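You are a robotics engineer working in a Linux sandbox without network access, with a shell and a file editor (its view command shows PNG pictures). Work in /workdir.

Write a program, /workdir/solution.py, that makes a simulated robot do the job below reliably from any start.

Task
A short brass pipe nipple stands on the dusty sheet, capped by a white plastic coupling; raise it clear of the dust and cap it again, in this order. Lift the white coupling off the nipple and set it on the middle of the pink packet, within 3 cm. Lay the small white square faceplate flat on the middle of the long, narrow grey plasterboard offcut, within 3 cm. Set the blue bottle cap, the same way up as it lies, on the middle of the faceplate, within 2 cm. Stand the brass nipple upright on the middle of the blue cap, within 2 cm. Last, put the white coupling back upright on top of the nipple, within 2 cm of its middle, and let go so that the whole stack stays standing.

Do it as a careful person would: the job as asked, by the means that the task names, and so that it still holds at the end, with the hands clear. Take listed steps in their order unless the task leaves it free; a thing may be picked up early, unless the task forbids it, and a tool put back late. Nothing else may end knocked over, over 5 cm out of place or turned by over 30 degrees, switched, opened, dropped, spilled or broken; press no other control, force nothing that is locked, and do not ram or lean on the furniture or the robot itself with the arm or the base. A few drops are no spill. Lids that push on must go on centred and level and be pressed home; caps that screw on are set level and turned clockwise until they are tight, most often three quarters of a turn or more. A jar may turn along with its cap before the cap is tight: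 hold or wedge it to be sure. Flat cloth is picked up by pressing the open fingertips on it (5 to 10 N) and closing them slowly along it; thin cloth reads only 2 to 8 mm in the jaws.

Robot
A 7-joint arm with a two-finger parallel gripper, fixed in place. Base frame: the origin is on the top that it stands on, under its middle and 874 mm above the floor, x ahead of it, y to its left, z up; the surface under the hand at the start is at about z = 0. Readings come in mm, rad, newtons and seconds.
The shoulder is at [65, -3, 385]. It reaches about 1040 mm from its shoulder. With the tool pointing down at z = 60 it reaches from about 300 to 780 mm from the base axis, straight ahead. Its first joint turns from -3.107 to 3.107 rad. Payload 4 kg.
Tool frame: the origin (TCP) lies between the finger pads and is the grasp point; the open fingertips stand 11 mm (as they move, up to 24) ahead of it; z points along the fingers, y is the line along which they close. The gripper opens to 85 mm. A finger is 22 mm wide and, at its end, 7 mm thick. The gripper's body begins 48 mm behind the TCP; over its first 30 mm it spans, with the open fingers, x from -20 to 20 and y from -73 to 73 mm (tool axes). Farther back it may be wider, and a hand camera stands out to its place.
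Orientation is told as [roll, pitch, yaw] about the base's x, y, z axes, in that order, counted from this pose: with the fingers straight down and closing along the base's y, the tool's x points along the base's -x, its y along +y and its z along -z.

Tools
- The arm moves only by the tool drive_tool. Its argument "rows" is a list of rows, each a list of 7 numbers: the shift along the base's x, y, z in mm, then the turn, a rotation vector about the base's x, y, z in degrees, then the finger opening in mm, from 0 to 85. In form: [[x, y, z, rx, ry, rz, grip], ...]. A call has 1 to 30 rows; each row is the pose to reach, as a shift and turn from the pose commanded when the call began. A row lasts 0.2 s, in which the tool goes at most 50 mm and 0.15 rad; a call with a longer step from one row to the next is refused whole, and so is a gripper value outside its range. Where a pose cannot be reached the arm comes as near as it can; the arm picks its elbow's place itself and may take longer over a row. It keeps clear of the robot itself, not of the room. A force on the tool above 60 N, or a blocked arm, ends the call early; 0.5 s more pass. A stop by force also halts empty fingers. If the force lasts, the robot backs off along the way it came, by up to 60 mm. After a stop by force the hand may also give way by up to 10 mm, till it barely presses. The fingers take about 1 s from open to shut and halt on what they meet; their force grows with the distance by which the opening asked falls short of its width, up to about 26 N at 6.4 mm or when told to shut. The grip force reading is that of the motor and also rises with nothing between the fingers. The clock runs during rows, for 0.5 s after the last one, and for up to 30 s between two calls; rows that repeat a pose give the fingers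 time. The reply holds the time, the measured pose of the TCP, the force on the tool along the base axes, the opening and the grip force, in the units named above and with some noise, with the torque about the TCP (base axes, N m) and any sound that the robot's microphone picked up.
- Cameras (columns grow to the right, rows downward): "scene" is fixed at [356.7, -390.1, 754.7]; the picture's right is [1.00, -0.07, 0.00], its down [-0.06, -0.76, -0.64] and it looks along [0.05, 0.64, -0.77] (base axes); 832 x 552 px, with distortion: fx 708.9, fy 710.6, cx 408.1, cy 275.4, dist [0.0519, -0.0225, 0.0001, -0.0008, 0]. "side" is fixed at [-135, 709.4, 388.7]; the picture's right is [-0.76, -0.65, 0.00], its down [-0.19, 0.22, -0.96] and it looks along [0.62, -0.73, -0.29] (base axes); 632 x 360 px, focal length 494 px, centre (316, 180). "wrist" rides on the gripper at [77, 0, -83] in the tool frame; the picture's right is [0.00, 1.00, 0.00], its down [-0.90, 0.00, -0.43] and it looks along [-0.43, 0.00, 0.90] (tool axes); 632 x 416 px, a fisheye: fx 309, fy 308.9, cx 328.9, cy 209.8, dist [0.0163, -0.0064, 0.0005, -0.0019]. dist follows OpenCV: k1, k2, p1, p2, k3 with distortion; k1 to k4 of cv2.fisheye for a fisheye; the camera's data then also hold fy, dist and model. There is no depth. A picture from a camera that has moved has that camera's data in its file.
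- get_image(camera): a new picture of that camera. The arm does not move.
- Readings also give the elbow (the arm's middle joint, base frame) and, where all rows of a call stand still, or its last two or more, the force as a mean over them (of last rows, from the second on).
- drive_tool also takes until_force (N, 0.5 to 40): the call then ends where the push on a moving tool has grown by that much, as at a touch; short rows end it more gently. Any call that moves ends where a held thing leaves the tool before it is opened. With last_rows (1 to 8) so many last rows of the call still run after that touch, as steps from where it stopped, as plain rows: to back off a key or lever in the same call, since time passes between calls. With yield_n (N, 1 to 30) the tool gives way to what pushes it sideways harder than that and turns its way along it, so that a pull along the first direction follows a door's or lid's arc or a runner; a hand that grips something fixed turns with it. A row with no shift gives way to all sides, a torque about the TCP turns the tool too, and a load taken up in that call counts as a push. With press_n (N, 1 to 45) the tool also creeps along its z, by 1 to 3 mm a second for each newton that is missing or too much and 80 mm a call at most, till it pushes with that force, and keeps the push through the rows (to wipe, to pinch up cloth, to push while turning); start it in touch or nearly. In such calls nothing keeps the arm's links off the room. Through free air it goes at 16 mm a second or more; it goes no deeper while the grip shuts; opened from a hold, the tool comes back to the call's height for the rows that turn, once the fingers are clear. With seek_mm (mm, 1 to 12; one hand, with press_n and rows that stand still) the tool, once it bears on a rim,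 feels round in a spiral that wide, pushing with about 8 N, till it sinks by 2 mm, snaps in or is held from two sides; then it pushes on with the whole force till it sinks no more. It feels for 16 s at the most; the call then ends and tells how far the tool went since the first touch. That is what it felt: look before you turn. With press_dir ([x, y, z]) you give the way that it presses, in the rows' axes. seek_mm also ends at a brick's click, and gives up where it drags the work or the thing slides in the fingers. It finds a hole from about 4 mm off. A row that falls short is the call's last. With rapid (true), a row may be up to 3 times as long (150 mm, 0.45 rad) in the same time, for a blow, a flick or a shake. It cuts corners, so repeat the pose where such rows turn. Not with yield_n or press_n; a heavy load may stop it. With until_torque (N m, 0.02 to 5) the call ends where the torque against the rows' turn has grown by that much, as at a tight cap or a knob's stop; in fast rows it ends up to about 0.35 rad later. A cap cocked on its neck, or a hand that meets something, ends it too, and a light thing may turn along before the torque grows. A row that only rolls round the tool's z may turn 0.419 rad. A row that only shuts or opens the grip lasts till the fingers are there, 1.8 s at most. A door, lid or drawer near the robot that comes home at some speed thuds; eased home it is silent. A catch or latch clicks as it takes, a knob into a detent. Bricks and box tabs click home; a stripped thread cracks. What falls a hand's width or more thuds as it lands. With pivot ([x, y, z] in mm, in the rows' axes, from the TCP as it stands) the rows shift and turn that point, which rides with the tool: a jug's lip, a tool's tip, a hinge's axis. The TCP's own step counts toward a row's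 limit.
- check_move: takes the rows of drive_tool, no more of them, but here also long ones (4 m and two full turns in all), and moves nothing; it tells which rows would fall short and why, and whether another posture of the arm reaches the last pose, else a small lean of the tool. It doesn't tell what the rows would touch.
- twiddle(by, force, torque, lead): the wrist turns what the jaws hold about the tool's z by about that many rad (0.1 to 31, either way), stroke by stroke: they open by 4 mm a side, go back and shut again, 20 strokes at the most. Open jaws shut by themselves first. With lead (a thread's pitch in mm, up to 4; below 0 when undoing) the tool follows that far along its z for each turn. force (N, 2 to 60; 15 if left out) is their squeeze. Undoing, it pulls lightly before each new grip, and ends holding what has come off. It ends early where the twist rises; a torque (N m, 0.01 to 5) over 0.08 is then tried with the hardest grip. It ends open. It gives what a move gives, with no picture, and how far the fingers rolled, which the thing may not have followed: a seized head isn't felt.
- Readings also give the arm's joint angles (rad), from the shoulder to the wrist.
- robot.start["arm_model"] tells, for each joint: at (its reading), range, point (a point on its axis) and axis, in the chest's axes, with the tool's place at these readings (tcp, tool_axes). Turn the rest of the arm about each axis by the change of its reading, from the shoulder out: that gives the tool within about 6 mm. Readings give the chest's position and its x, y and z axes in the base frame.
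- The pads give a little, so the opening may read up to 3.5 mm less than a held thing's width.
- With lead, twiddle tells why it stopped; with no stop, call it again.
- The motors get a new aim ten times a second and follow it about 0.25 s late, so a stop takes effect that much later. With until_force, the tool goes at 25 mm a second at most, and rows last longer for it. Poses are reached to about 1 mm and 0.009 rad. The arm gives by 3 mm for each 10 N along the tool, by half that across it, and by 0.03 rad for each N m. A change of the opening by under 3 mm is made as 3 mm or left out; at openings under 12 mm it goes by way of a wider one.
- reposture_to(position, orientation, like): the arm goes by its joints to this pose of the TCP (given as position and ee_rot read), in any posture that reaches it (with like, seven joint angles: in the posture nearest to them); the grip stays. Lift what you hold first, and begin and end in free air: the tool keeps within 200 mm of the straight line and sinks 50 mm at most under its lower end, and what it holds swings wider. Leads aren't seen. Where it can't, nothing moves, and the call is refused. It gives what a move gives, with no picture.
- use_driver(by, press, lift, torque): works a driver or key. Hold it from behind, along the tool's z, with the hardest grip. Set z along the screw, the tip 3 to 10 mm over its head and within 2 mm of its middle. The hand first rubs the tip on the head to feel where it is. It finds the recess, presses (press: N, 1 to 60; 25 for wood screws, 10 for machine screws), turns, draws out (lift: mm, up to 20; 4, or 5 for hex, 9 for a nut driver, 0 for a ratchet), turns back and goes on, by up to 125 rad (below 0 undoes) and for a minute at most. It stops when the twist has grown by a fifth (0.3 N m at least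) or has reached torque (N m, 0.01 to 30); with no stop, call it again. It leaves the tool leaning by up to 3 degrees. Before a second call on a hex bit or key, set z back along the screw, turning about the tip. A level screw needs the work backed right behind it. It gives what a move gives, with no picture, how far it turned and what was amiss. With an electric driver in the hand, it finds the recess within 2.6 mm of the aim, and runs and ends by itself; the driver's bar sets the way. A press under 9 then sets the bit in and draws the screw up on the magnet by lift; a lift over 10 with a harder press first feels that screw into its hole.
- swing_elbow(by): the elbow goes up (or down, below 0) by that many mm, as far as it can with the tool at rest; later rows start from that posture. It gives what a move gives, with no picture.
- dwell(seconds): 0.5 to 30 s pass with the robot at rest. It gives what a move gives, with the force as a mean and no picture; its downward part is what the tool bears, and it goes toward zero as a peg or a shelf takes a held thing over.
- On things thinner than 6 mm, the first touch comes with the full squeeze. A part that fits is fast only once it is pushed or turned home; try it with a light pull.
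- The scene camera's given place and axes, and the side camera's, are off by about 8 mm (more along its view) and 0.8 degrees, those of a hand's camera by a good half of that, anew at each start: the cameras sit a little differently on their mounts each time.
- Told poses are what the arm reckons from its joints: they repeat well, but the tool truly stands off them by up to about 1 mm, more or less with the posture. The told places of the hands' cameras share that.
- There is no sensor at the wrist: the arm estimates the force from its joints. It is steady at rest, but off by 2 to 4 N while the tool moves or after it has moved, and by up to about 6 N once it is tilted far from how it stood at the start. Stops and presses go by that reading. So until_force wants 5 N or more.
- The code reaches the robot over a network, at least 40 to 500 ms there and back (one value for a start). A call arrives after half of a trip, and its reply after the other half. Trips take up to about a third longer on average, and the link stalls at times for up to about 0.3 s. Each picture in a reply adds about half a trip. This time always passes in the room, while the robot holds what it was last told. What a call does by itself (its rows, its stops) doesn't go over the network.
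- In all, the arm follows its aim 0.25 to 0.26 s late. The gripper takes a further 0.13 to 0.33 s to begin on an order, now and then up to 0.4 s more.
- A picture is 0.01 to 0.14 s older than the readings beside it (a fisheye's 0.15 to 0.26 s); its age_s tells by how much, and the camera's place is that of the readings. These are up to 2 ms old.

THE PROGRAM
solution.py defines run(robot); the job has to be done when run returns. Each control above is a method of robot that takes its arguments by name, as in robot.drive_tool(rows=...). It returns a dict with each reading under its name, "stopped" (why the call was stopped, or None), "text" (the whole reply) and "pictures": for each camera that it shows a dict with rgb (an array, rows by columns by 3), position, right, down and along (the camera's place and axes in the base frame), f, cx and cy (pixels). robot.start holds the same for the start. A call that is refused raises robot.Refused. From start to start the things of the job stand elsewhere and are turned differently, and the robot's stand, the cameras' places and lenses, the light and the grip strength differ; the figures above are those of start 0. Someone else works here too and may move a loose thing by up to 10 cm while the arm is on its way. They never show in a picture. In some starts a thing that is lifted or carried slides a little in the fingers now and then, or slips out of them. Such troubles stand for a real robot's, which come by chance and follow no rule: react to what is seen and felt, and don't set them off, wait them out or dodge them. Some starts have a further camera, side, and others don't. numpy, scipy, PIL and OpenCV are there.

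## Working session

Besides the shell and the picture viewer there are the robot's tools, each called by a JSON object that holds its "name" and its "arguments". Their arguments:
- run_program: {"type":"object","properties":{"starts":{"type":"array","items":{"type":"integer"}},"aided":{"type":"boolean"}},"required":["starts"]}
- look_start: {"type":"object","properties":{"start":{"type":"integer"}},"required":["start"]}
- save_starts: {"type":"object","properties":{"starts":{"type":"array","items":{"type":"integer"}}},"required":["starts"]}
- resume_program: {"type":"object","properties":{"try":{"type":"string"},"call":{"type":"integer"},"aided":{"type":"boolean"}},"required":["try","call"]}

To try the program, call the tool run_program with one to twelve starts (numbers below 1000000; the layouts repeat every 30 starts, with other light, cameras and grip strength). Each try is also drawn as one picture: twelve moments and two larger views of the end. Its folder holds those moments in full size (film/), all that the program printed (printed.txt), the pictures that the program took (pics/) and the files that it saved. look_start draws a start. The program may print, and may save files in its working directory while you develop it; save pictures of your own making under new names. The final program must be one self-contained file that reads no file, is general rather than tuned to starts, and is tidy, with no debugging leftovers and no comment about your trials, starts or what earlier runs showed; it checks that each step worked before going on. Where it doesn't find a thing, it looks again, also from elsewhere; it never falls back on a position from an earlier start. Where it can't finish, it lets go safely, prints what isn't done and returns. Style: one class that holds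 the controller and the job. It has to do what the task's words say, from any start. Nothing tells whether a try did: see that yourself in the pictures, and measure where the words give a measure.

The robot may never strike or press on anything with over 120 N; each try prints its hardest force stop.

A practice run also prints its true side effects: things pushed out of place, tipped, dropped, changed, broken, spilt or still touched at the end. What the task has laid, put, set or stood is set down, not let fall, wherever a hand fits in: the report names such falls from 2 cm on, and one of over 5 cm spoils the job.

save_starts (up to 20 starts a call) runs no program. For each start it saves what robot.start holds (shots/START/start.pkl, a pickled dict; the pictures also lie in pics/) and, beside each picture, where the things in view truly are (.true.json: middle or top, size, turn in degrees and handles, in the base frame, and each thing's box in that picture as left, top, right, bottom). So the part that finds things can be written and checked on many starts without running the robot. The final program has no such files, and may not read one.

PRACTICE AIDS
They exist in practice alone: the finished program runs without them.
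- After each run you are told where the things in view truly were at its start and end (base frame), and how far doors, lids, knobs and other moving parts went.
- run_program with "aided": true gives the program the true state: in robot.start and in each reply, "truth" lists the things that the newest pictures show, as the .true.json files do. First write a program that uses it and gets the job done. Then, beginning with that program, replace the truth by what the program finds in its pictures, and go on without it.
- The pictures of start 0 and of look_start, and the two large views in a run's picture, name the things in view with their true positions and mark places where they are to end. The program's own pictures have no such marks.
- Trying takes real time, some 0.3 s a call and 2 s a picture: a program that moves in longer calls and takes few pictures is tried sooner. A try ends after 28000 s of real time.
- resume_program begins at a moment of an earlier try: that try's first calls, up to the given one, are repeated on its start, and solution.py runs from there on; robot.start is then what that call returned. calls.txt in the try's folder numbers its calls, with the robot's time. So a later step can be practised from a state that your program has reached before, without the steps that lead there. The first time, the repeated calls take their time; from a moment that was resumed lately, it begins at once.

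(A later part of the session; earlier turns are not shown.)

```bash
cd /workdir && ls && ls dev && cat dev/build.sh dev/stage.py dev/tail.py dev/chk.py dev/rp.py dev/t7.py dev/ed.py
```

```text
dev
pics
runs
shots
solution.py
start0
_inj.py
aided1.py
build.sh
bundle.pkl
c.jpg
chk.py
col.py
crop.py
data.py
ed.py
inject.py
lm.py
m.jpg
m_scene_0.jpg
m_scene_12.jpg
m_scene_24.jpg
main.py
main_v1.py
mont.py
rp.py
slide.py
stage.py
sum.py
sum2.py
t1.py
t2.py
t3.py
t4.py
t5.py
t6.py
t7.py
tail.py
vis.py
cd /workdir; cat dev/main.py dev/tail.py $1 > solution.py; python3 -c "import solution" && echo built
import sys,pickle,subprocess
plans=eval(sys.argv[1])
P=[(pickle.load(open(f'/workdir/shots/{k}/start.pkl','rb'))['position'],v) for k,v in plans.items()]
open('/workdir/dev/_inj.py','w').write(open('/workdir/dev/inject.py').read().replace('__PLAN__',repr(P)))
subprocess.run('sh /workdir/dev/build.sh dev/_inj.py',shell=True)


# ==== development logging ====
import time as _t, pickle as _pk, traceback as _tb, zlib as _z
_N=dict(coupling='white pipe coupling',packet='wall plug packet',faceplate='blank faceplate',offcut='plasterboard offcut',cap='bottle cap',nipple='brass nipple')
def _f(a,n=1): return '['+' '.join(f'{x:.{n}f}' for x in a)+']'
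class Dev(Stacker):
    def __init__(s,robot):
        s.out=open('out.txt','w',buffering=1); s.log=[]; s.truth={}; s.t0=_t.time(); super().__init__(robot)
    def p(s,*a): print(f"{s.reading['clock']:6.1f}",*a,file=s.out)
    def drive(s,rows,**o):
        try: return super().drive(rows,**o)
        finally:
            r=s.reading; ex=[l for l in r['text'].split('\n') if l.startswith(('heard','out of'))]
            s.p('  drive',len(rows),_f(rows[-1]),'->',_f(r['position']),_f(np.degrees(r['ee_rot'])),'F',_f(r['force']),'op',r['opening'],'q',_f(np.array(r['joint angles'])[2:],2),(r['stopped'] or '')[:70],*ex)
    def look(s):
        if len(s.log)>130: raise LookupError('dev cap on looks')
        g=s.robot.get_image; box=[]
        class R:
            def get_image(_,camera): box.append(g(camera=camera)); return box[0]
        rb=s.robot; s.robot=R()
        try: v=super().look()
        finally: s.robot=rb
        s.truth={k:t for k,n in _N.items() for t in box[0].get('truth',[]) if t['name']==n}
        pic=dict(box[0]['pictures']['wrist']); pic.pop('rgb')
        s.log.append(dict(pic=pic,reading={k:s.reading[k] for k in ('position','ee_rot','opening','clock')},truth=s.truth,things={k:w.copy() for k,w in s.things.items()},held=s.held,in_hand=s.in_hand,mount=s.mount,told=s.told_mount,cal=s.calibrated))
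        v.n=len(s.log)-1; v.truth=s.truth; s.p(' look',v.n); return v
    def err(s,v,name,w):
        t=v.truth.get(name); return f"err {_f(w[:3,3]-t['centre'])} ttilt {t['tilt']}" if t else ''
    def spot(s,v,name):
        t=_t.process_time(); r=super().spot(v,name)
        s.p('   spot',v.n,name,*((_f(r.pose[:3,3]),f'yaw {yaw_of(r.pose):.1f} tilt {tilt_of(r.pose):.0f} score {r.score:.2f} vis {r.match.visible:.2f}',s.err(v,name,r.pose)) if r else ('NONE',v.truth.get(name,{}).get('centre'))),f'{_t.process_time()-t:.1f}s'); return r
    def check_hold(s,v):
        super().check_hold(v); r=fit(v,s.held,v.hand@s.in_hand,v.blind,SLIDE,())
        s.p('   hold',v.n,s.held,_f(s.in_hand[:3,3],2),f'tilt {tilt_of(s.in_hand):.1f} score {r.score:.2f}',s.err(v,s.held,v.hand@s.in_hand))
    def adjust_mount(s,si):
        m,e=super().adjust_mount(si); s.p('mount',_f(m[:3,3],2),_f(Rotation.from_matrix(m[:3,:3]@s.told_mount[:3,:3].T).as_rotvec(degrees=True),2),' '.join(f'{x.view.n}{x.name[0]}:{y:.2f}' for x,y in zip(si,e))); return m,e
def _wrap(n):
    def f(s,*a,**k):
        s.p('#',n,*[x for x in a if isinstance(x,(str,float,int))])
        try: r=getattr(Stacker,n)(s,*a,**k)
        except Exception as e: s.p('!',n,repr(e)); raise
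        if isinstance(r,(bool,np.bool_)) and not r: s.p('!',n,'False')
        return r
    setattr(Dev,n,f)
for _n in ('survey','pick','reach_for','place','approach','lower','release','park','find','review','recover','unwind','let_go'): _wrap(_n)
def run(robot):
    d=Dev(robot)
    try: d.run()
    finally: d.p('real',round(_t.time()-d.t0),'cpu',round(_t.process_time())); _pk.dump(d.log,open('log.pkl','wb'))
import sys,glob,re,numpy as np
for d in sorted(glob.glob(f'/workdir/runs/{sys.argv[1]}*')):
    print('==',d.split('/')[-1]); cal=False; n=0; errs=[]
    for l in open(d+'/out.txt'):
        if 'pick' in l: cal=True
        if ' mount ' in l: last=l
        flag=False
        m=re.search(r'score ([\d.]+)',l); e=re.search(r'err \[([^\]]*)\]',l); t=re.search(r' tilt ([\d.]+)',l)
        if cal:
            if m and float(m[1])<float(sys.argv[2] if len(sys.argv)>2 else 0.75): flag=True
            if e:
                v=np.array(e[1].split(),float); errs.append(v)
                if abs(v).max()>2.5: flag=True
            if 'NONE' in l or ' ! ' in l or 'heard' in l or 'out of reach' in l or re.search('# (find|park|recover|unwind|let_go)',l): flag=True
        if flag and n<int(sys.argv[3] if len(sys.argv)>3 else 25): print(re.sub(r'F \[[^\]]*\]','',l.rstrip())[:210]); n+=1
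    print('   ',last.strip()[:150]); print('   ',l.strip(), 'median err',np.round(np.median(errs,0),1) if errs else '')
"""replay helpers: rebuild views from a dev run"""
import sys, pickle, glob, numpy as np, cv2, importlib
sys.path.insert(0,'/workdir/dev')
import main as M
from PIL import Image
def load(run):
    d=glob.glob(f'/workdir/runs/{run}*')[0] if not run.startswith('/') else run
    log=pickle.load(open(d+'/log.pkl','rb'))
    files=sorted(glob.glob(d+'/pics/*_wrist.*g'),key=lambda f:int(f.split('/')[-1].split('_')[0]))
    files=[f for f in files if not f.split('/')[-1].startswith('000_')]
    assert len(files)==len(log),(len(files),len(log))
    for e,f in zip(log,files): e['file']=f
    return log
def stacker(e,mount=None):
    s=M.Stacker.__new__(M.Stacker)
    s.reading=e['reading']; s.things={k:v.copy() for k,v in e['things'].items()}; s.last_seen={}; s.held=e['held']; s.in_hand=e['in_hand']
    s.mount=e['mount'] if mount is None else mount; s.told_mount=e['told']; s.calibrated=e['cal'] or mount is not None
    s.clutter=np.zeros((M.MAP_SIZE,)*2,np.float32)
    pic=dict(e['pic']); pic['rgb']=np.array(Image.open(e['file']).convert('RGB'))
    class R:
        def get_image(_,camera): return {'pictures':{'wrist':pic}}
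    s.robot=R(); v=s.look(); v.raw=pic['rgb']
    return s,v
def draw(v,items,z=4,half=70,centre=None,hidden=None):
    img=v.raw
    if centre is None: centre=M.project(v.lens,v.camera,items[0][1][:3,3])
    x0,y0=int(centre[0])-half,int(centre[1])-half
    A=np.float32([[z,0,-z*x0+(z-1)/2],[0,z,-z*y0+(z-1)/2]])
    out=cv2.warpAffine(img,A,(2*half*z,2*half*z),flags=cv2.INTER_CUBIC)
    for (name,w),c in zip(items,[(0,255,0),(255,0,0),(255,255,0),(0,255,255),(255,0,255)]*3):
        for pts,px,n,col in M.visible_outline(v,name,w,v.blind if hidden is None else hidden)[0]:
            for p in px: cv2.circle(out,tuple(np.round(A@[*p,1]).astype(int).tolist()),1,c,-1)
    return out
def sheet(imgs,cols,fn='/workdir/dev/m.jpg'):
    h=max(i.shape[0] for i in imgs); w=max(i.shape[1] for i in imgs); rows=-(-len(imgs)//cols)
    o=np.zeros((rows*h,cols*w,3),np.uint8)
    for k,i in enumerate(imgs): o[k//cols*h:k//cols*h+i.shape[0],k%cols*w:k%cols*w+i.shape[1]]=i
    Image.fromarray(o).save(fn,quality=90)
"""replay every spot/hold of dev runs with the present code"""
from rp import *
import re,time
from multiprocessing import Pool
def one(d):
    L=load(d); lines=open(d+'/out.txt').read().split('\n'); out=[]; started=False; cache={}
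    for l in lines:
        if '# pick' in l: started=True
        m=re.search(r'(spot|hold) (\d+) (\w+)',l)
        if not m or not started: continue
        n=int(m[2]); name=m[3]
        if n>int(sys.argv[2]): break
        if n not in cache: cache={n:stacker(L[n])}
        s,v=cache[n]; t=L[n]['truth'].get(name); t0=time.time()
        old=re.search(r'score ([\d.]+)',l); old=float(old[1]) if old else 0
        if m[1]=='spot':
            r=s.spot(v,name); w,sc=(r.pose,r.score) if r else (None,0)
        else:
            try: s.check_hold(v); w=v.hand@s.in_hand; sc=M.fit(v,name,w,v.blind,M.SLIDE,()).score
            except RuntimeError: w,sc=None,0
        e=w[:3,3]-t['centre'] if t and w is not None else np.zeros(3)
        out.append((d.split('/')[-1],n,m[1],name,old,sc,e,M.tilt_of(w) if w is not None else -1,t['tilt'] if t else None,time.time()-t0))
    return out
if __name__=='__main__':
    runs=sorted(sum([glob.glob(f'/workdir/runs/{p}*') for p in sys.argv[1].split(',')],[]))
    with Pool(2) as p: R=sum(p.map(one,runs,1),[])
    for k in sorted({(r[2],r[3]) for r in R}):
        sc=[r[5] for r in R if (r[2],r[3])==k]; print(k,len(sc),np.round(np.percentile(sc,[0,2,10,50]),2))
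    for r in R:
        if r[5]<0.7 or abs(r[6]).max()>2.6 or (r[8] is not None and abs(r[7]-r[8])>5): print(*r[:4],f'old {r[4]:.2f} new {r[5]:.2f}',r[6].round(1),f'tilt {r[7]:.0f}/{r[8]} {r[9]:.1f}s')
class Ed:
    def __init__(s,f='/workdir/dev/main.py'): s.f=f; s.s=open(f).read()
    def __call__(s,a,b):
        assert s.s.count(a)==1,(s.s.count(a),a)
        s.s=s.s.replace(a,b)
    def between(s,a,b,new):
        assert s.s.count(a)==1,(s.s.count(a),a)
        i=s.s.index(a); j=s.s.index(b,i+1); s.s=s.s[:i]+new+s.s[j:]
    def save(s): open(s.f,'w').write(s.s)
```

```bash
cd /workdir && sed -n 330,740p dev/main.py
```

```text
    pixels = project(view.lens, view.camera, np.dstack([x, y, np.full_like(x, centre[2])]))
    evidence = (2 * view.colours[shape.colour] - 1) * (hidden == 0)
    plan = cv2.remap(evidence.astype(np.float32), pixels.astype(np.float32), None, cv2.INTER_LINEAR)
    size = int(np.hypot(*shape.half[:2]) / cell) + 7
    u, v = np.meshgrid(*[np.arange(-size, size + 1) * cell] * 2)
    yaws = np.arange(0, shape.symmetry, 7.5) if angular else [0.0]
    scores = []
    for yaw in np.radians(yaws):
        along, across = u * np.cos(yaw) + v * np.sin(yaw), v * np.cos(yaw) - u * np.sin(yaw)
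        beyond = (np.maximum(abs(along) - shape.half[0], abs(across) - shape.half[1]) if angular
                  else np.hypot(u, v) - shape.half[0] - 3)
        core, rim = beyond < -2, (beyond > 2) & (beyond < 11)
        kernel = (core / core.sum() - rim / rim.sum()) / 2
        scores.append(cv2.filter2D(plan, -1, kernel, borderType=cv2.BORDER_CONSTANT))
    score, turn = np.max(scores, axis=0), np.argmax(scores, axis=0)
    poses = []
    while len(poses) < 5 and score.max() > 0.25:
        at = np.unravel_index(np.argmax(score), score.shape)
        poses.append(pose((x[at], y[at], centre[2]), yaws[turn[at]]))
        score[np.hypot(x - x[at], y - y[at]) < 0.8 * shape.half[1]] = 0
    return poses


def cells(points):
    """Index of the height map's cell (row, column) under each point."""
    index = np.clip(np.round(points[..., :2] / MAP_CELL).astype(int) + MAP_SIZE // 2, 0, MAP_SIZE - 1)
    return index[..., 1], index[..., 0]


def widened(heights, margin):
    size = 2 * int(round(margin / MAP_CELL)) + 1
    return cv2.dilate(heights, cv2.getStructuringElement(cv2.MORPH_ELLIPSE, (size, size)))


def gap(points, heights):
    """The least height of the points over the height map."""
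    return np.min(points[..., 2] - heights[cells(points)], axis=-1)


# ---------------------------------------------------------------------------------- the robot

class Stacker:
    """Controller and job. A RuntimeError is a mishap to recover from; a LookupError ends the job."""

    def __init__(self, robot):
        self.robot = robot
        self.reading = robot.start
        self.grip = 85.0
        self.things = {}            # name -> pose, as last seen
        self.last_seen = {}         # name -> position, kept when a thing goes missing
        self.set_down = set()       # (name, base) pairs that the hand has set down and checked
        self.held = None            # name of the thing in the fingers
        self.in_hand = None         # its pose in the hand's frame
        self.clutter = np.zeros((MAP_SIZE, MAP_SIZE), np.float32)
        self.calibrated = False

        self.told_mount = np.linalg.inv(self.hand) @ self.told_camera(robot.start["pictures"]["wrist"])
        self.mount = self.told_mount
        joints = np.array(robot.start["arm_model"]["point"]) + robot.start["chest position"]
        self.shoulder = np.append(joints[0, :2], joints[1, 2])
        upper, fore = np.linalg.norm(joints[[3, 5]] - joints[[1, 3]], axis=1)
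        self.reach = upper + fore
        self.fold = abs(upper + fore * np.exp(1j * robot.start["arm_model"]["range"][3][1]))
        self.wrist = placed(np.linalg.inv(self.hand), joints[5])

    # ------------------------------------------------------------------ moving

    @property
    def hand(self):
        roll, pitch, yaw = np.degrees(self.reading["ee_rot"])
        return pose(self.reading["position"], yaw, pitch, roll)

    def azimuth(self, position):
        return np.degrees(np.arctan2(position[1] - self.shoulder[1], position[0] - self.shoulder[0]))

    def twist(self, hand):
        """Turn of the hand in degrees from the middle of the last joint's range."""
        return wrapped(yaw_of(hand) - self.azimuth(hand[:3, 3]) + 180)

    def leeway(self, hand):
        """How far the wrist is, at that pose, from the arm's longest and shortest reach (mm)."""
        distance = np.linalg.norm(placed(hand, self.wrist) - self.shoulder)
        return min(self.reach - distance, distance - self.fold)

    def within_reach(self, hand, leeway):
        """The pose, drawn in or pushed out as far as the arm's reach demands."""
        outward = pose(yaw=self.azimuth(hand[:3, 3]))[:3, 0]
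        options = [shifted(hand, way * outward) for way in sorted(range(-400, 200, 5), key=abs)]
        return next((option for option in options if self.leeway(option) >= leeway), hand)

    def awkwardness(self, hand):
        """A cost that grows toward the ends of the wrist's turn and of the arm's reach."""
        twist = abs(self.twist(hand))
        spare = min(self.leeway(shifted(hand, rise * UP)) for rise in (0, 45, 90))
        return (0.02 * twist + 0.5 * max(twist - 105, 0) + 0.2 * max(25 - spare, 0)
                + 1000 * (spare < 4 or twist > 160))

    def drive(self, rows, **options):
        """Run rows (shift and turn); tell whether a touch ended them; raise on any other stop."""
        rows = [[float(value) for value in row] + [float(self.grip)] for row in rows]
        self.reading = self.robot.drive_tool(rows=rows, **options)
        stopped = self.reading["stopped"] or ""
        if self.held and ("left the tool" in stopped or not self.holding()):
            name, self.held = self.held, None
            self.last_seen[name] = (self.hand @ self.in_hand)[:3, 3]
            raise RuntimeError(f"the {name} slipped out of the fingers")
        if stopped and not (options and "as much as was asked" in stopped):
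            raise RuntimeError(f"the arm was stopped: {stopped}")
        return bool(stopped)

    def holding(self):
        return self.reading["opening"] > self.grip + 1.2 and self.reading["grasp_force"] > 5

    def shift(self, vector, step=10.0, **options):
        """Move straight by a vector, step mm a row, without turning."""
        count = int(np.clip(np.ceil(np.linalg.norm(vector) / step), 1, 29))
        shares = np.minimum(np.arange(1, count + 2) / count, 1)
        return self.drive([[*(share * np.asarray(vector)), 0, 0, 0] for share in shares], **options)

    def set_grip(self, opening):
        self.grip = opening
        self.drive([[0] * 6] * 3)

    def coordinates(self, hand):
        """Position, yaw, pitch and roll, with the yaw counted the way the last joint can turn."""
        roll, pitch, _ = Rotation.from_matrix(hand[:3, :3]).as_euler("xyz", degrees=True)
        yaw = self.azimuth(hand[:3, 3]) - 180 + self.twist(hand)
        return np.array([*hand[:3, 3], yaw, pitch, roll])

    def present_coordinates(self):
        """The hand's coordinates now, with the yaw on the side to which the wrist is wound."""
        now, joints = self.coordinates(self.hand), np.degrees(self.reading["joint angles"])
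        if abs(self.twist(self.hand)) > 135:
            wound = self.azimuth(now) - 180 + joints[6]
            now[3] = wound + wrapped(now[3] - wound)
        return now

    def follow(self, path):
        """Follow a path of coordinates smoothly, gently if a thing is held."""
        steps = np.abs(np.diff(path, axis=0))
        pace = np.maximum(np.linalg.norm(steps[:, :3], axis=1) / (20 if self.held else 40),
                          np.linalg.norm(steps[:, 3:], axis=1) / 7.5)
        clock = np.append(0, np.cumsum(pace + 1e-6))
        ease = np.minimum(np.arange(1, int(np.ceil(clock[-1])) + 4) / 3, 1)
        ticks = np.cumsum(np.minimum(ease, ease[::-1]))
        ticks *= clock[-1] / ticks[-1]
        stations = np.column_stack([np.interp(ticks, clock, column) for column in path.T])
        poses = [pose(station[:3], *station[3:]) for station in stations]
        for part in np.array_split(np.arange(len(poses)), -(-len(poses) // 23)):
            start = self.hand
            rows = [[*(poses[i][:3, 3] - start[:3, 3]), *Rotation.from_matrix(
                poses[i][:3, :3] @ start[:3, :3].T).as_rotvec(degrees=True)] for i in part]
            self.drive(rows + rows[-1:] * (2 if part[-1] == len(poses) - 1 else 0))
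            miss = np.linalg.norm((self.hand - poses[part[-1]])[:3, 3])
            if miss > 6 or "out of reach" in self.reading["text"]:
                raise RuntimeError("the arm fell short of its path")

    def go(self, hand):
        """Move straight to a pose of the hand."""
        self.follow(np.array([self.present_coordinates(), self.coordinates(hand)]))

    def settle(self, hand, point, tolerance):
        """Correct in small steps till that point of the hand is over where the pose would put it."""
        for patience in np.linspace(1, 2, 12):
            error = placed(hand, point) - placed(self.hand, point)
            if np.linalg.norm(error[:2]) < patience * tolerance and abs(error[2]) < 1.2:
                return
            self.shift(0.6 * error)

    # ------------------------------------------------------------------ keeping clear

    def heights(self, without=None):
        """Map of how high things stand over the sheet."""
        heights = self.clutter.copy()
        for name, where in self.things.items():
            if name != without:
                rows, columns = cells(np.vstack(solid(name, where)))
                footprint = np.zeros_like(heights)
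                hull = cv2.convexHull(np.column_stack([columns, rows]).astype(np.int32))
                cv2.fillConvexPoly(footprint, hull, float(top_of(name, where)))
                heights = np.maximum(heights, footprint)
        return heights

    def body(self, opening):
        """Points all over the hand and what it holds, in the hand's frame."""
        parts = gripper_parts(opening) + WRIST_PARTS
        return wireframe(parts + ([placed(self.in_hand, box_of(self.held))] if self.held else []))

    def cheapest(self, hands, costs, opening, without=None):
        """Of some poses of the hand, the one that is best clear of things and easiest on the arm."""
        heights, body = self.heights(without), self.body(opening)
        near, wide = widened(heights, 4), widened(heights, 16)
        totals = [cost + self.awkwardness(hand) + 3 * max(-gap(placed(hand, body), near) - 2, 0)
                  + 0.4 * max(-gap(placed(hand, body), wide) - 2, 0) for hand, cost in zip(hands, costs)]
        if min(totals) >= 1000:
            raise LookupError("the place is out of the arm's reach")
        return hands[int(np.argmin(totals))]

    def travel(self, goal, heights=None):
        """Go to a pose clear of everything: empty over the top, loaded low and round tall things."""
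        heights = widened(self.heights() if heights is None else heights, 12)
        body, margin = self.body(self.reading["opening"]), CARRY_GAP if self.held else 25.0
        start, end = self.present_coordinates(), self.coordinates(goal)
        line = end[:2] - start[:2]
        aside = np.array([-line[1], line[0]]) / max(np.linalg.norm(line), 60)
        share = np.linspace(0, 1, int(max(np.linalg.norm(line) / 8, abs(end - start)[3:].max() / 6)) + 3)
        routes = []
        for detour, bend in product((0, -45, 45, -90, 90, -135, 135), (0.5, 0.25, 0.75)):
            path = start + share[:, None] * (end - start)
            path[:, :2] += detour * np.interp(share, (0, bend, 1), (0, 1, 0))[:, None] * aside
            level = [pose((*point[:2], 0), *point[3:]) for point in path]
            needed = np.array([margin - gap(placed(hand, body), heights) for hand in level])
            run = np.append(0, np.cumsum(np.linalg.norm(np.diff(path[:, :2], axis=0), axis=1)))
            floor = np.zeros_like(share) if self.held else path[:, 2].copy()
            floor[[0, -1]] = start[2], end[2]
            slack = 0.8 * np.maximum(abs(run[:, None] - run) - 10, 0)
            path[:, 2] = np.max(np.maximum(needed, floor) - slack, axis=1)
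            strain = sum(max(8 - self.leeway(shifted(hand, z * UP)), 0)
                         for hand, z in zip(level, path[:, 2]))
            routes.append((0.05 * run[-1] + path[:, 2].mean() + 0.5 * path[:, 2].max() + 10 * strain, path))
            if not self.held and strain == 0:
                break
        path = min(routes, key=lambda route: route[0])[1]
        if path[0, 2] > start[2] + 3:
            self.shift((path[0, 2] - start[2]) * UP, 8 if self.held else 25)
        self.follow(np.vstack([self.present_coordinates(), path[1:]]))

    def hover(self, position, z, twist=0.0):
        """Bring the hand over a place, or as near as it reaches, to look at it."""
        hand = pose((*position[:2], z), self.azimuth(position) - 180 + twist)
        self.travel(self.within_reach(hand @ pose((70 if self.held else 0, 0, 0)), 40))

    def unwind(self):
        """Bring the arm back to its plain posture, elbow up, high over the sheet."""
        self.shift(max(240 - self.hand[2, 3], 1) * UP, 15)
        heading = np.radians(self.azimuth(self.hand[:3, 3]))
        x, y = self.shoulder[:2] + 0.6 * self.reach * np.array([np.cos(heading), np.sin(heading)])
        try:
            self.reading = self.robot.reposture_to(
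                position=[float(x), float(y), 260.0],
                orientation=[0.0, 0.0, float(wrapped(heading - np.pi, 2 * np.pi))],
                like=[float(heading), 0.5, 0.0, 1.75, 0.0, 0.9, 0.0])
        except self.robot.Refused as refusal:
            print(f"The arm stays as it is: {refusal}")

    def wound_up(self):
        """Has the elbow swung far aside, or has the wrist rolled far round?"""
        return bool(np.any(np.abs(self.reading["joint angles"])[2::2] > (1.3, 1.7, 2.8)))

    # ------------------------------------------------------------------ seeing

    @staticmethod
    def told_camera(picture):
        camera = pose(picture["position"])
        axes = np.column_stack([picture["right"], picture["down"], picture["along"]])
        camera[:3, :3] = Rotation.from_matrix(axes).as_matrix()
        return camera

    def look(self):
        """A new view from the hand camera."""
        picture = self.robot.get_image(camera="wrist")["pictures"]["wrist"]
        hand = self.told_camera(picture) @ np.linalg.inv(self.told_mount)
        hand[:3, 3] = self.reading["position"]
        rgb, colours = read_colours(picture["rgb"])
        view = Record(lens=picture, hand=hand, camera=hand @ self.mount, rgb=rgb, colours=colours,
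                      channels={name: rgb @ np.float32(mix) for name, mix in EDGE_CHANNELS.items()},
                      faceplate=self.things.get("faceplate"))
        border = cv2.morphologyEx(np.uint8(picture["rgb"].max(axis=2) < 6), cv2.MORPH_OPEN, np.ones((9, 9)))
        labels = cv2.connectedComponents(border)[1]
        corners = labels[[0, 0, -1, -1], [0, -1, 0, -1]]
        border = cv2.dilate(np.uint8(np.isin(labels, corners[corners > 0])), np.ones((9, 9)))
        gripper = [placed(hand, part) for part in gripper_parts(self.reading["opening"])]
        view.blind = border | covered(view, gripper, 3 if self.calibrated else 20)
        return view

    def hidden(self, view, name, z):
        """Mask of what may hide a thing at that height: the gripper, its load, and higher things."""
        parts = solid(self.held, view.hand @ self.in_hand) if self.held else []
        for other, there in self.things.items():
            if other != name and top_of(other, there) > z + 1:
                parts += solid(other, there)
        return view.blind | covered(view, parts, 3)

    def intrudes(self, name, where):
        """Would a thing at that pose reach into one of the flat things?"""
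        points = placed(where, wireframe([box_of(name) * (0.9 if name in FLAT else 0.7)]))
        return any(np.all(abs(placed(np.linalg.inv(there), points)) < np.subtract(SHAPES[other].half, 2),
                          axis=1).any()
                   for other, there in self.things.items() if other != name and other in FLAT)

    def levels(self, name, position):
        """Heights at which a thing's foot could rest near that position."""
        levels = [0.0]
        if name == "coupling":
            levels.append(SHAPES["nipple"].half[2] + SHAPES["nipple"].seat)
        for other, there in self.things.items():
            local = placed(np.linalg.inv(there), position)
            if other != name and name not in ("offcut", "packet") and np.all(
                    abs(local[:2]) < np.add(SHAPES[other].half[:2], 25)):
                levels.append(seat_of(other, there)[2])
        return levels

    def resting_poses(self, view, name, guess, lying):
        """Ways in which a thing could rest on the line of sight to a guessed pose."""
        shape, eye = SHAPES[name], view.camera[:3, 3]
        for level in self.levels(name, guess[:3, 3]):
            z = level + shape.half[0 if lying else 2]
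            position = eye + (guess[:3, 3] - eye) * (z - eye[2]) / (guess[2, 3] - eye[2])
            if lying:
                yield from (pose(position, yaw, 90) for yaw in range(0, 180, 30))
            else:
                turns = (0, 20, 40) if shape.symmetry == 60 else (0,)
                yield from (pose(position, yaw_of(guess) + turn) for turn in turns)

    def search(self, view, name):
        """The best fit of a thing anywhere in the view: upright, lying on its side, or aslant."""
        shape = SHAPES[name]
        freedom = SLIDE if self.calibrated else SLIDE_AND_RISE
        centre, span = (*view.hand[:2, 3], shape.half[2]), min(1.3 * view.camera[2, 3] + 60, 450)
        guesses = candidates(view, name, self.hidden(view, name, np.inf), centre, span)
        best = likest = Record(score=0.0)
        for lying, guess in product((False, True) if shape.bore else (False,), guesses):
            for where in self.resting_poses(view, name, guess, lying):
                result = fit(view, name, where, self.hidden(view, name, where[2, 3]), freedom, WIDE_REACH)
                if result.match.visible > 0.5:
                    likest = best_of([likest, result])
                    if not (self.calibrated and self.intrudes(name, result.pose)):
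                        best = best_of([best, result])
            if best.score > SURE:
                return best
        if self.calibrated and best.score < 0.72 and likest.score > 0.25:
            hidden = self.hidden(view, name, likest.pose[2, 3] + 10)
            aslant = fit(view, name, likest.pose, hidden, TUMBLE, (10, 8, 6, 6, 4, 4, 2.5))
            if aslant.score > max(best.score + 0.12, SURE) and 0 < aslant.pose[2, 3] < 65:
                return aslant
        return best

    def track(self, view, name):
        """The best fit of a thing near where it was, or None if that place is out of sight."""
        known = self.things[name]
        hidden = self.hidden(view, name, known[2, 3])
        if visible_outline(view, name, known, hidden)[1] < 0.2:
            return None
        freedom = SLIDE if tilt_of(known) < 2 or abs(tilt_of(known) - 90) < 0.1 else TUMBLE
        starts = [known, known @ pose(yaw=30)] if name == "nipple" else [known]
        result = best_of(fit(view, name, start, hidden, freedom) for start in starts)
        if result.score < SURE:
            wider = fit(view, name, known, hidden, freedom, (24, *WIDE_REACH))
            if wider.score > result.score + 0.1:
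                return wider
        return result

    def spot(self, view, name):
        """Look for a thing in a view, first where it was; note its pose, or that it has gone."""
        tracked = self.track(view, name) if name in self.things and self.calibrated else None
        result, needed = tracked or Record(score=0.0), FAIR
        if tracked and apart(tracked.pose, self.things[name]) < 2:
            needed = FAINT
        if result.score < SURE:
            found = self.search(view, name)
            if found.score > (max(result.score + 0.05, FAIR) if tracked else 0.7):
                result = found
        if result.score >= needed:
            self.note(name, result.pose)
            return result
        if tracked:
            del self.things[name]
        return None

    def note(self, name, where):
        self.things[name], self.last_seen[name] = where, where[:3, 3]

    def outlooks(self):
        """High viewpoints that between them cover the sheet within the arm's reach."""
        for heading, share, twist in ((0, 0.6, 90), (20, 0.6, -90), (25, 0.85, 0), (-10, 0.85, 0),
                                      (55, 0.6, 0), (-40, 0.6, 0)):
            yield self.shoulder + share * self.reach * pose(yaw=heading)[:3, 0], 290, twist

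    def find(self, name):
        """Look for a thing round where it was last seen, from several sides, then everywhere."""
        near = [(self.last_seen[name], z, twist) for z, twist in ((130, 0), (180, 90), (180, -90))
                ] if name in self.last_seen else []
        for viewpoint in near + list(self.outlooks()):
            self.hover(*viewpoint)
            if self.spot(self.look(), name):
                return
        raise LookupError(f"the {name} is nowhere to be seen")

    def map_clutter(self, view):
        """Enter in the clutter map what the view shows that is neither sheet nor a known thing."""
        axis = (np.arange(MAP_SIZE) - MAP_SIZE // 2) * MAP_CELL
        ground = np.dstack([*np.meshgrid(axis, axis), np.full((MAP_SIZE, MAP_SIZE), 5.0)])
        pixels = project(view.lens, view.camera, ground)
        known = [part for name, where in self.things.items() for part in solid(name, where)]
        seen = sample(view.blind | covered(view, known, 8), pixels, outside=1, order=0) == 0
        seen &= np.linalg.norm(ground - view.camera[:3, 3], axis=2) < 1.6 * view.camera[2, 3]
        strange = np.uint8(seen & (sample(view.colours["sheet"], pixels) < 0.5))
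        strange = cv2.morphologyEx(strange, cv2.MORPH_CLOSE, np.ones((3, 3)))
        self.clutter[seen] = CLUTTER_HEIGHT * cv2.morphologyEx(strange, cv2.MORPH_OPEN, np.ones((5, 5)))[seen]

    def survey(self):
        """Find the things, calibrate the camera on them, and map what else lies about."""
        wanted, views = [name for name in SHAPES if name != "nipple"], []
        for viewpoint in self.outlooks():
            self.hover(*viewpoint)
            views.append(self.look())
            for name in reversed(wanted):
                self.spot(views[-1], name)
            if len(views) > 1 and all(name in self.things for name in wanted):
                break
        if "faceplate" not in self.things:
```

```bash
cd /workdir && sed -n 740,1135p dev/main.py; cat dev/inject.py
```

```text
        if "faceplate" not in self.things:
            raise LookupError("the faceplate is nowhere to be seen")
        if not any(self.calibrate(views if first else []) for first in (True, False, False)):
            raise LookupError("the hand camera could not be calibrated")
        self.things.clear()
        for view in views:
            view.camera = view.hand @ self.mount
            for name in reversed(wanted):
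                self.spot(view, name)
        if "coupling" in self.things and foot_of("coupling", self.things["coupling"])[2] > 15:
            self.note("nipple", pose((*self.things["coupling"][:2, 3], SHAPES["nipple"].half[2])))
        for view in views:
            self.map_clutter(view)

    def calibrate(self, views):
        """Find how the camera truly sits on the hand, from flat things seen from all round."""
        views, centre = list(views), self.last_seen["faceplate"]
        side = np.sign(self.twist(self.hand))
        for aside, z, twist in ((0, 135, 90 * side), (0, 135, 0), (0, 135, -90 * side),
                                (60, 105, -45 * side), (-60, 105, -45 * side)):
            self.hover(centre + aside * pose(yaw=self.azimuth(centre) + twist)[:3, 1], z, twist)
            views.append(self.look())
        sightings = []
        for view, name in product(views, ("faceplate", "offcut", "cap")):
            result = self.search(view, name)
            if result.score > 0.7:
                sightings.append(Record(view=view, name=name, pose=result.pose, match=result.match))
        while len(sightings) >= 6:
            mount, errors = self.adjust_mount(sightings)
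            if max(errors) < 0.8:
                self.mount, self.calibrated = mount, True
                return True
            del sightings[int(np.argmax(errors))]
        return False

    def adjust_mount(self, sightings):
        """The camera mount that makes all sightings agree, and each one's error in pixels."""
        first = {sighting.name: sighting.pose for sighting in reversed(sightings)}
        slots = {name: 6 + 3 * index for index, name in enumerate(first)}

        def errors(values):
            mount = nudged(self.told_mount, values[:6])
            for sighting in sightings:
                name, shape = sighting.name, SHAPES[sighting.name]
                x, y, turn = values[slots[name]:slots[name] + 3]
                yaw = yaw_of(sighting.pose)
                if shape.symmetry:
                    yaw += wrapped(yaw_of(first[name]) - yaw, shape.symmetry) + turn
                where = pose((first[name][0, 3] + x, first[name][1, 3] + y, shape.half[2]), yaw)
                yield sighting.match.weights * misfit(
                    sighting.view.lens, sighting.view.hand @ mount, where, sighting.match)

        values = np.zeros(6 + 3 * len(first))
        prior = np.append([0.05] * 3 + [0.5] * 3, np.full(3 * len(first), 0.001))
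        for scale in (4.0, 0.5):
            values = least_squares(lambda v: np.concatenate([*errors(v), prior * v]), values,
                                   loss="soft_l1", f_scale=scale, max_nfev=25).x
        return nudged(self.told_mount, values[:6]), [np.mean(abs(error)) for error in errors(values)]

    def check_hold(self, view):
        """Measure how the held thing sits in the fingers, where it may have slid or swung."""
        name, axes = self.held, view.hand[:3, :3].T
        sliding = np.hstack([axes, np.zeros((3, 3))])
        swinging = np.vstack([sliding, np.append(np.zeros(3), axes[1])])
        where = view.hand @ self.in_hand
        best = fit(view, name, where, view.blind, sliding)
        if best.score < SURE:
            slid = best_of(fit(view, name, shifted(where, -drop * UP), view.blind, sliding)
                           for drop in (4, 8, 12, 17, 22))
            if slid.score > max(best.score + 0.1, FAIR):
                best = slid
        if best.score < FAIR:
            swung = best_of(fit(view, name, nudged(where, [*(-drop * UP), *(swing * axes[1])]),
                                view.blind, swinging, (10, 8, 6, 4, 4, 2.5))
                            for drop, swing in product((0, 12), (0, -15, 15, -35, 35)))
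            if swung.score > max(best.score + 0.2, 0.7):
                best = swung
        if best.score < 0.35:
            raise RuntimeError(f"the {name} is not seen in the fingers")
        self.in_hand = np.linalg.inv(view.hand) @ best.pose

    # ------------------------------------------------------------------ picking

    def plan_grasp(self, name, opening, tried):
        """The hand's pose for taking a thing; one on its side is taken aslant, to be stood up."""
        shape, where = SHAPES[name], self.things[name]
        if tilt_of(where) < 45:
            frame, deepest = where, shape.half[2] - shape.lip
            turns = np.arange(0, 360, shape.symmetry or 15) + (30 if name == "nipple" else 0)
            ways = product(turns, (0, 4, 8, 16, 25), (deepest, 0) if shape.lip else (deepest,))
        else:
            frame = pose(where[:3, 3], np.degrees(np.arctan2(where[1, 2], where[0, 2])))
            deepest = shape.half[0] - 2.5
            ways = product((0, 180), (-35, 55), (deepest,))
        hands, costs = [], []
        for turn, lean, below_middle in ways:
            depth = (below_middle - 11 * abs(np.sin(np.radians(lean)))) / np.cos(np.radians(lean))
            hand = frame @ pose(yaw=turn, pitch=lean) @ pose((0, 0, fingertip(shape.width) - depth))
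            again = sum(abs(hand[:3, 1] @ old[:3, 1]) > 0.9 and hand[:3, 2] @ old[:3, 2] > 0.8
                        and abs((hand - old)[2, 3]) < 7 for old in tried)
            hands.append(hand)
            costs.append(0.3 * abs(lean) + 0.4 * (deepest - below_middle) + 12 * again)
        return self.cheapest(hands, costs, opening, without=name)

    def stays(self, name, tolerance):
        """Look again: is the thing still where it was?"""
        before = self.things[name]
        return bool(self.spot(self.look(), name)) and np.linalg.norm(
            self.things[name][:3, 3] - before[:3, 3]) < tolerance

    def reach_for(self, name, tried):
        """Bring the open fingers round a thing, looking at each stage; tell whether they are there."""
        shape = SHAPES[name]
        opening = min(shape.width + 18, 85)
        if self.wound_up():
            self.unwind()
        if name not in self.things:
            self.find(name)
        if self.grip != opening:
            self.set_grip(opening)
        grasp = self.plan_grasp(name, opening, tried)
        up = self.things[name][:3, 2] if tilt_of(self.things[name]) < 45 else UP
        clear = 2 * min(shape.half[2], self.things[name][2, 3]) + 4
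        self.travel(shifted(grasp, (clear + 40) * UP))
        if not self.stays(name, 12):
            return False
        grasp = self.plan_grasp(name, opening, tried)
        self.travel(shifted(grasp, (clear + 20) * UP))
        self.go(shifted(grasp, clear * up))
        tried.append(grasp)
        before = self.things[name]
        if not self.stays(name, 3):
            return False
        grasp = shifted(grasp, (self.things[name] - before)[:3, 3])
        tips = (0, 0, -fingertip(opening))
        self.settle(shifted(grasp, clear * up), tips, 0.4 if opening - shape.width < 6 else 1.0)
        if shape.lip == 0:  # a thin thing is taken as deep as can be: feel for what it lies on
            if self.shift(up * ((grasp - self.hand)[:3, 3] @ up - 4), 2, until_force=TOUCH):
                self.shift(0.9 * up)
        else:
            self.shift(up * ((grasp - self.hand)[:3, 3] @ up), 4, until_force=TOUCH)
        return (self.hand - grasp)[:3, 3] @ up < (5 if shape.lip else 2.5) and self.stays(name, 4)

    def pick(self, name):
        """Take a thing and lift it clear."""
        shape, tried = SHAPES[name], []
        for _ in range(5):
            if self.reach_for(name, tried):
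                break
            self.rise()
        else:
            raise RuntimeError(f"the fingers did not get round the {name}")
        self.set_grip(shape.width - 9)
        where = self.things.pop(name)
        if not self.holding() or abs(self.reading["opening"] - shape.width) > 5:
            raise RuntimeError(f"the fingers did not close on the {name} as they should")
        relative = np.linalg.inv(self.hand) @ where
        pitch = wrapped(np.degrees(np.arctan2(relative[0, 2], relative[2, 2])), 180)
        self.held, self.in_hand = name, pose((relative[0, 3], 0, relative[2, 3]), pitch=pitch)
        self.set_down = {pair for pair in self.set_down if pair[0] != name or pair == UNCAP[:2]}
        sleeved = name == "coupling" and "nipple" in self.things and apart(where, self.things["nipple"]) < 12
        self.shift((CARRY_GAP + 15 * sleeved) * UP, 4)
        self.check_hold(self.look())
        if sleeved:
            self.note("nipple", pose((*where[:2, 3], self.things["nipple"][2, 3])))

    def rise(self):
        """Draw the empty hand straight up till it is over everything near."""
        points = placed(self.hand, self.body(self.reading["opening"]))
        self.shift(max(25 - gap(points, widened(self.heights(), 20)), 10) * UP, 12)

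    # ------------------------------------------------------------------ placing

    def plan_release(self, seat, yaws, standoff=0.0):
        """The hand's pose that stands the held thing upright on a point."""
        middle = seat + SHAPES[self.held].half[2] * UP
        hands = [pose(middle, yaw) @ np.linalg.inv(self.in_hand) for yaw in yaws]
        costs = [0.01 * abs(self.twist(hand) - self.twist(self.hand))
                 + min(self.awkwardness(hand @ pose((standoff, 0, 0))), 20) for hand in hands]
        return self.cheapest(hands, costs, self.reading["opening"] + 10)

    def approach(self, base):
        """Carry the held thing to where the camera sees its base; give the yaw for setting it down."""
        shape = SHAPES[base]
        turns, standoff = ((0, 180), 0) if shape.symmetry == 180 else (range(0, 360, 15), 35)
        for _ in range(5):
            if base not in self.things:
                self.find(base)
            where = self.things[base]
            release = self.plan_release(seat_of(base, where), yaw_of(where) + np.array(turns), standoff)
            over = placed(pose(yaw=yaw_of(release)), (standoff, 0, shape.half[2] - shape.seat + CARRY_GAP + 4))
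            heights = self.heights()
            around = np.zeros_like(heights)  # the base may have been pushed aside since it was seen
            cv2.circle(around, tuple(map(int, cells(where[:3, 3])[::-1])), int(110 / MAP_CELL),
                       float(min(top_of(base, where), 22) - 8), -1)
            self.travel(self.within_reach(shifted(release, over), 8), np.maximum(heights, around))
            view = self.look()
            self.check_hold(view)
            if self.spot(view, base) and np.linalg.norm((self.things[base] - where)[:3, 3]) < 10:
                return yaw_of(release)
        raise RuntimeError(f"the {base} is not seen steadily")

    def lower(self, seat, distance):
        """Lower the held thing till it touches; tell whether its foot has come to the seat."""
        if distance > 24:
            self.shift((22 - distance) * UP, 3, until_force=TOUCH)
        touched = self.shift(-(min(distance, 24) + 5) * UP, 1, until_force=TOUCH)
        self.check_hold(self.look())
        return touched and abs(foot_of(self.held, self.hand @ self.in_hand)[2] - seat[2]) < 4

    def release(self):
        """Open the fingers, draw back, and see that the thing stands where it was left."""
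        name, where = self.held, self.hand @ self.in_hand
        self.held = None
        self.set_grip(min(SHAPES[name].width + 18, 85))
        level = min(self.levels(name, where[:3, 3]), key=lambda z: abs(z - foot_of(name, where)[2]))
        self.note(name, pose((*where[:2, 3], level + SHAPES[name].half[2]), yaw_of(where)))
        self.shift((2 * SHAPES[name].half[2] + 35) * UP, 8)
        view = self.look()
        if not self.spot(view, name):
            raise RuntimeError(f"the {name} is not seen where it was set down")
        return view

    def place(self, base, tolerance):
        """Set the held thing on the middle of its base; the coupling is slid over the nipple."""
        name, shape = self.held, SHAPES[base]
        sleeve = shape.half[2] - shape.seat
        for bias in ((0, 0), (0, 0), (1, 0), (-1, 0), (0, 1), (0, -1), (2, 0), (-2, 0)):
            yaw = self.approach(base)
            if not self.stands_ready(base):
                raise RuntimeError(f"the {base} is no longer in its place")
            before = self.things[base]
            seat = seat_of(base, before) + placed(pose(yaw=yaw), (*bias, 0))
            self.go(shifted(self.plan_release(seat, [yaw]), (sleeve + 12) * UP))
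            view = self.look()
            self.check_hold(view)
            if not sleeve and not (self.spot(view, base) and apart(self.things[base], before) < 5):
                continue
            above = shifted(self.plan_release(seat, [yaw]), (sleeve + 4) * UP)
            self.go(above)
            self.settle(above, foot_of(name, self.in_hand), 0.35 if sleeve else 1.0)
            if self.lower(seat, sleeve + 4):
                break
            self.shift((seat[2] + sleeve + 12 - foot_of(name, self.hand @ self.in_hand)[2]) * UP, 4)
        else:
            raise RuntimeError(f"the {name} did not come to rest on the {base}")
        view = self.release()
        if not sleeve:
            self.spot(view, base)
        if not self.rests_on(name, base, tolerance):
            raise RuntimeError(f"the {name} does not stand on the middle of the {base}")
        self.set_down.add((name, base))

    def park(self):
        """Stand the held thing on the nearest free patch of the sheet."""
        room = widened(self.heights(), max(SHAPES[self.held].half) + 35)
        here = (self.hand @ self.in_hand)[:3, 3] * [1, 1, 0]
        hands, costs = [], []
        for radius, heading in product(range(0, 241, 30), range(0, 360, 30)):
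            spot = here + radius * pose(yaw=heading)[:3, 0]
            if room[cells(spot)] == 0 and np.linalg.norm(spot[:2] - self.shoulder[:2]) > 300:
                for twist in (0, -45, 45, -90, 90):
                    middle = pose(spot + SHAPES[self.held].half[2] * UP, self.azimuth(spot) - 180 + twist)
                    hands.append(middle @ np.linalg.inv(self.in_hand))
                    costs.append(0.03 * radius)
        if not hands:
            raise LookupError("there is no free patch on the sheet")
        release = self.cheapest(hands, costs, self.reading["opening"] + 10)
        self.travel(shifted(release, CARRY_GAP * UP))
        self.feel_down()
        self.release()

    def feel_down(self):
        """Lower the held thing till it touches whatever is under it."""
        for _ in range(8):
            if self.shift(-40 * UP, 1.5, until_force=TOUCH):
                return

    # ------------------------------------------------------------------ the job

    def rests_on(self, name, base, tolerance):
        if name not in self.things or base not in self.things:
            return False
        offset = foot_of(name, self.things[name]) - seat_of(base, self.things[base])
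        return np.hypot(*offset[:2]) < tolerance and abs(offset[2]) < 3.5 and tilt_of(self.things[name]) < 8

    def stands_ready(self, base):
        """Is a thing level and, if it belongs on another, on that one?"""
        return tilt_of(self.things[base]) < 8 and all(
            self.rests_on(*step) for step in STACK if step[0] == base)

    def open_steps(self):
        """The steps still to do, in their order."""
        steps = [] if UNCAP[:2] in self.set_down else [UNCAP]
        for index, step in enumerate(STACK):
            if step[:2] not in self.set_down or not self.rests_on(*step):
                return steps + STACK[index:]
        return steps

    def uppermost(self, name, sparing=None):
        """The topmost of the things that lie on a thing, or the thing itself if it is bare."""
        there = self.things[name]
        for other, where in self.things.items():
            local = placed(np.linalg.inv(there), where[:3, 3])
            if other not in (name, sparing, "offcut", "packet") and where[2, 3] > there[2, 3] + 5 and np.all(
                    abs(local[:2]) < np.minimum(SHAPES[name].half[:2], 55)):
                return self.uppermost(other)
        return name

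    def take_step(self, name, base, tolerance):
        """Do a step, or first what it needs: clear away what is on top, stand up what has fallen."""
        for wanted in (base, name):
            if wanted not in self.things:
                self.find(wanted)
        on_thing, on_base = self.uppermost(name), self.uppermost(base, sparing=name)
        moved = on_thing if on_thing != name else on_base if on_base != base else name
        self.pick(moved)
        if moved != name or tilt_of(self.in_hand) > 30:
            self.park()
        else:
            self.place(base, tolerance)

    def review(self, position):
        """Look over a place from above and bring what is known of the things there up to date."""
        self.hover(position, 175)
        view = self.look()
        for name in sorted(self.things, key=lambda name: -self.things[name][2, 3]):
            hidden = self.hidden(view, name, self.things[name][2, 3])
            if visible_outline(view, name, self.things[name], hidden)[1] > 0.45:
                self.spot(view, name)

    def recover(self, mishaps):
        """After so many mishaps in a row: put down what is held, draw back, and take stock."""
        if self.held:
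            if mishaps > 2:
                self.unwind()
            self.park()
        elif self.holding():
            self.set_grip(min(self.reading["opening"] + 18, 85))
        position = self.hand[:3, 3]
        self.shift(50 * UP, 10)
        if self.wound_up() or mishaps > 2:
            self.unwind()
        self.review(position)

    def work(self):
        """Take steps till a last look finds the whole stack standing."""
        mishaps = 0
        for _ in range(MAX_MOVES):
            try:
                if mishaps:
                    self.recover(mishaps)
                if not self.calibrated:
                    self.survey()
                if self.open_steps():
                    self.take_step(*self.open_steps()[0])
                if not self.open_steps():
                    self.review(self.things["nipple"][:3, 3])
                    if not self.open_steps():
                        return
                mishaps = 0
            except RuntimeError as error:
                print(f"Trying again: {error}.")
                mishaps += 1
                if mishaps > MAX_MISHAPS:
                    raise LookupError("too much went wrong in a row") from error

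    def let_go(self):
        """Set down whatever is still held, where it is, and take the hand clear."""
        try:
            if self.held:
                self.feel_down()
            self.held = None
            if self.holding():
                self.set_grip(min(self.reading["opening"] + 18, 85))
            self.shift(max(180 - self.hand[2, 3], 1) * UP, 12)
        except (RuntimeError, self.robot.Refused) as error:
            print(f"While letting go: {error}.")

    def run(self):
        try:
            self.work()
        except (LookupError, self.robot.Refused) as error:
            print(f"Giving up: {error}.")
        if self.open_steps():
            self.let_go()
            print("Not done:", "; ".join(f"{name} on {base}" for name, base, _ in self.open_steps()))
        else:
            print("Done: the stack stands, with the coupling back on the nipple.")


def run(robot):
    Stacker(robot).run()


# ==== development: staged slips ====
# start position -> list of (thing, base, share of the carry, tilt in degrees)
STAGED = __PLAN__
class Inj(Dev):
    def __init__(s,robot):
        super().__init__(robot); s.plan=[]; s.base=None
        for p,plan in STAGED:
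            if np.linalg.norm(np.subtract(p,robot.start['position']))<2: s.plan=list(plan)
        s.p('PLAN',s.plan)
    def approach(s,base):
        s.base=base
        try: return super().approach(base)
        finally: s.base=None
    def follow(s,path):
        if s.plan and s.held==s.plan[0][0] and s.base==s.plan[0][1]:
            _,_,share,tilt=s.plan.pop(0); s.p('! STAGED SLIP',s.held,share,tilt)
            k=max(2,int(len(path)*share)) if share<=1 else len(path)
            super().follow(path[:k])
            if share>1: s.go(s.hand@pose((-35+share,0,0)))
            if tilt: s.go(s.hand@pose(pitch=tilt))
            g=s.grip; s.robot.drive_tool(rows=[[0,0,0,0,0,0,min(g+22,85)]]*6)
            s.drive([[0,0,5*i,0,0,0] for i in range(1,4)])
        super().follow(path)
Dev=Inj
```

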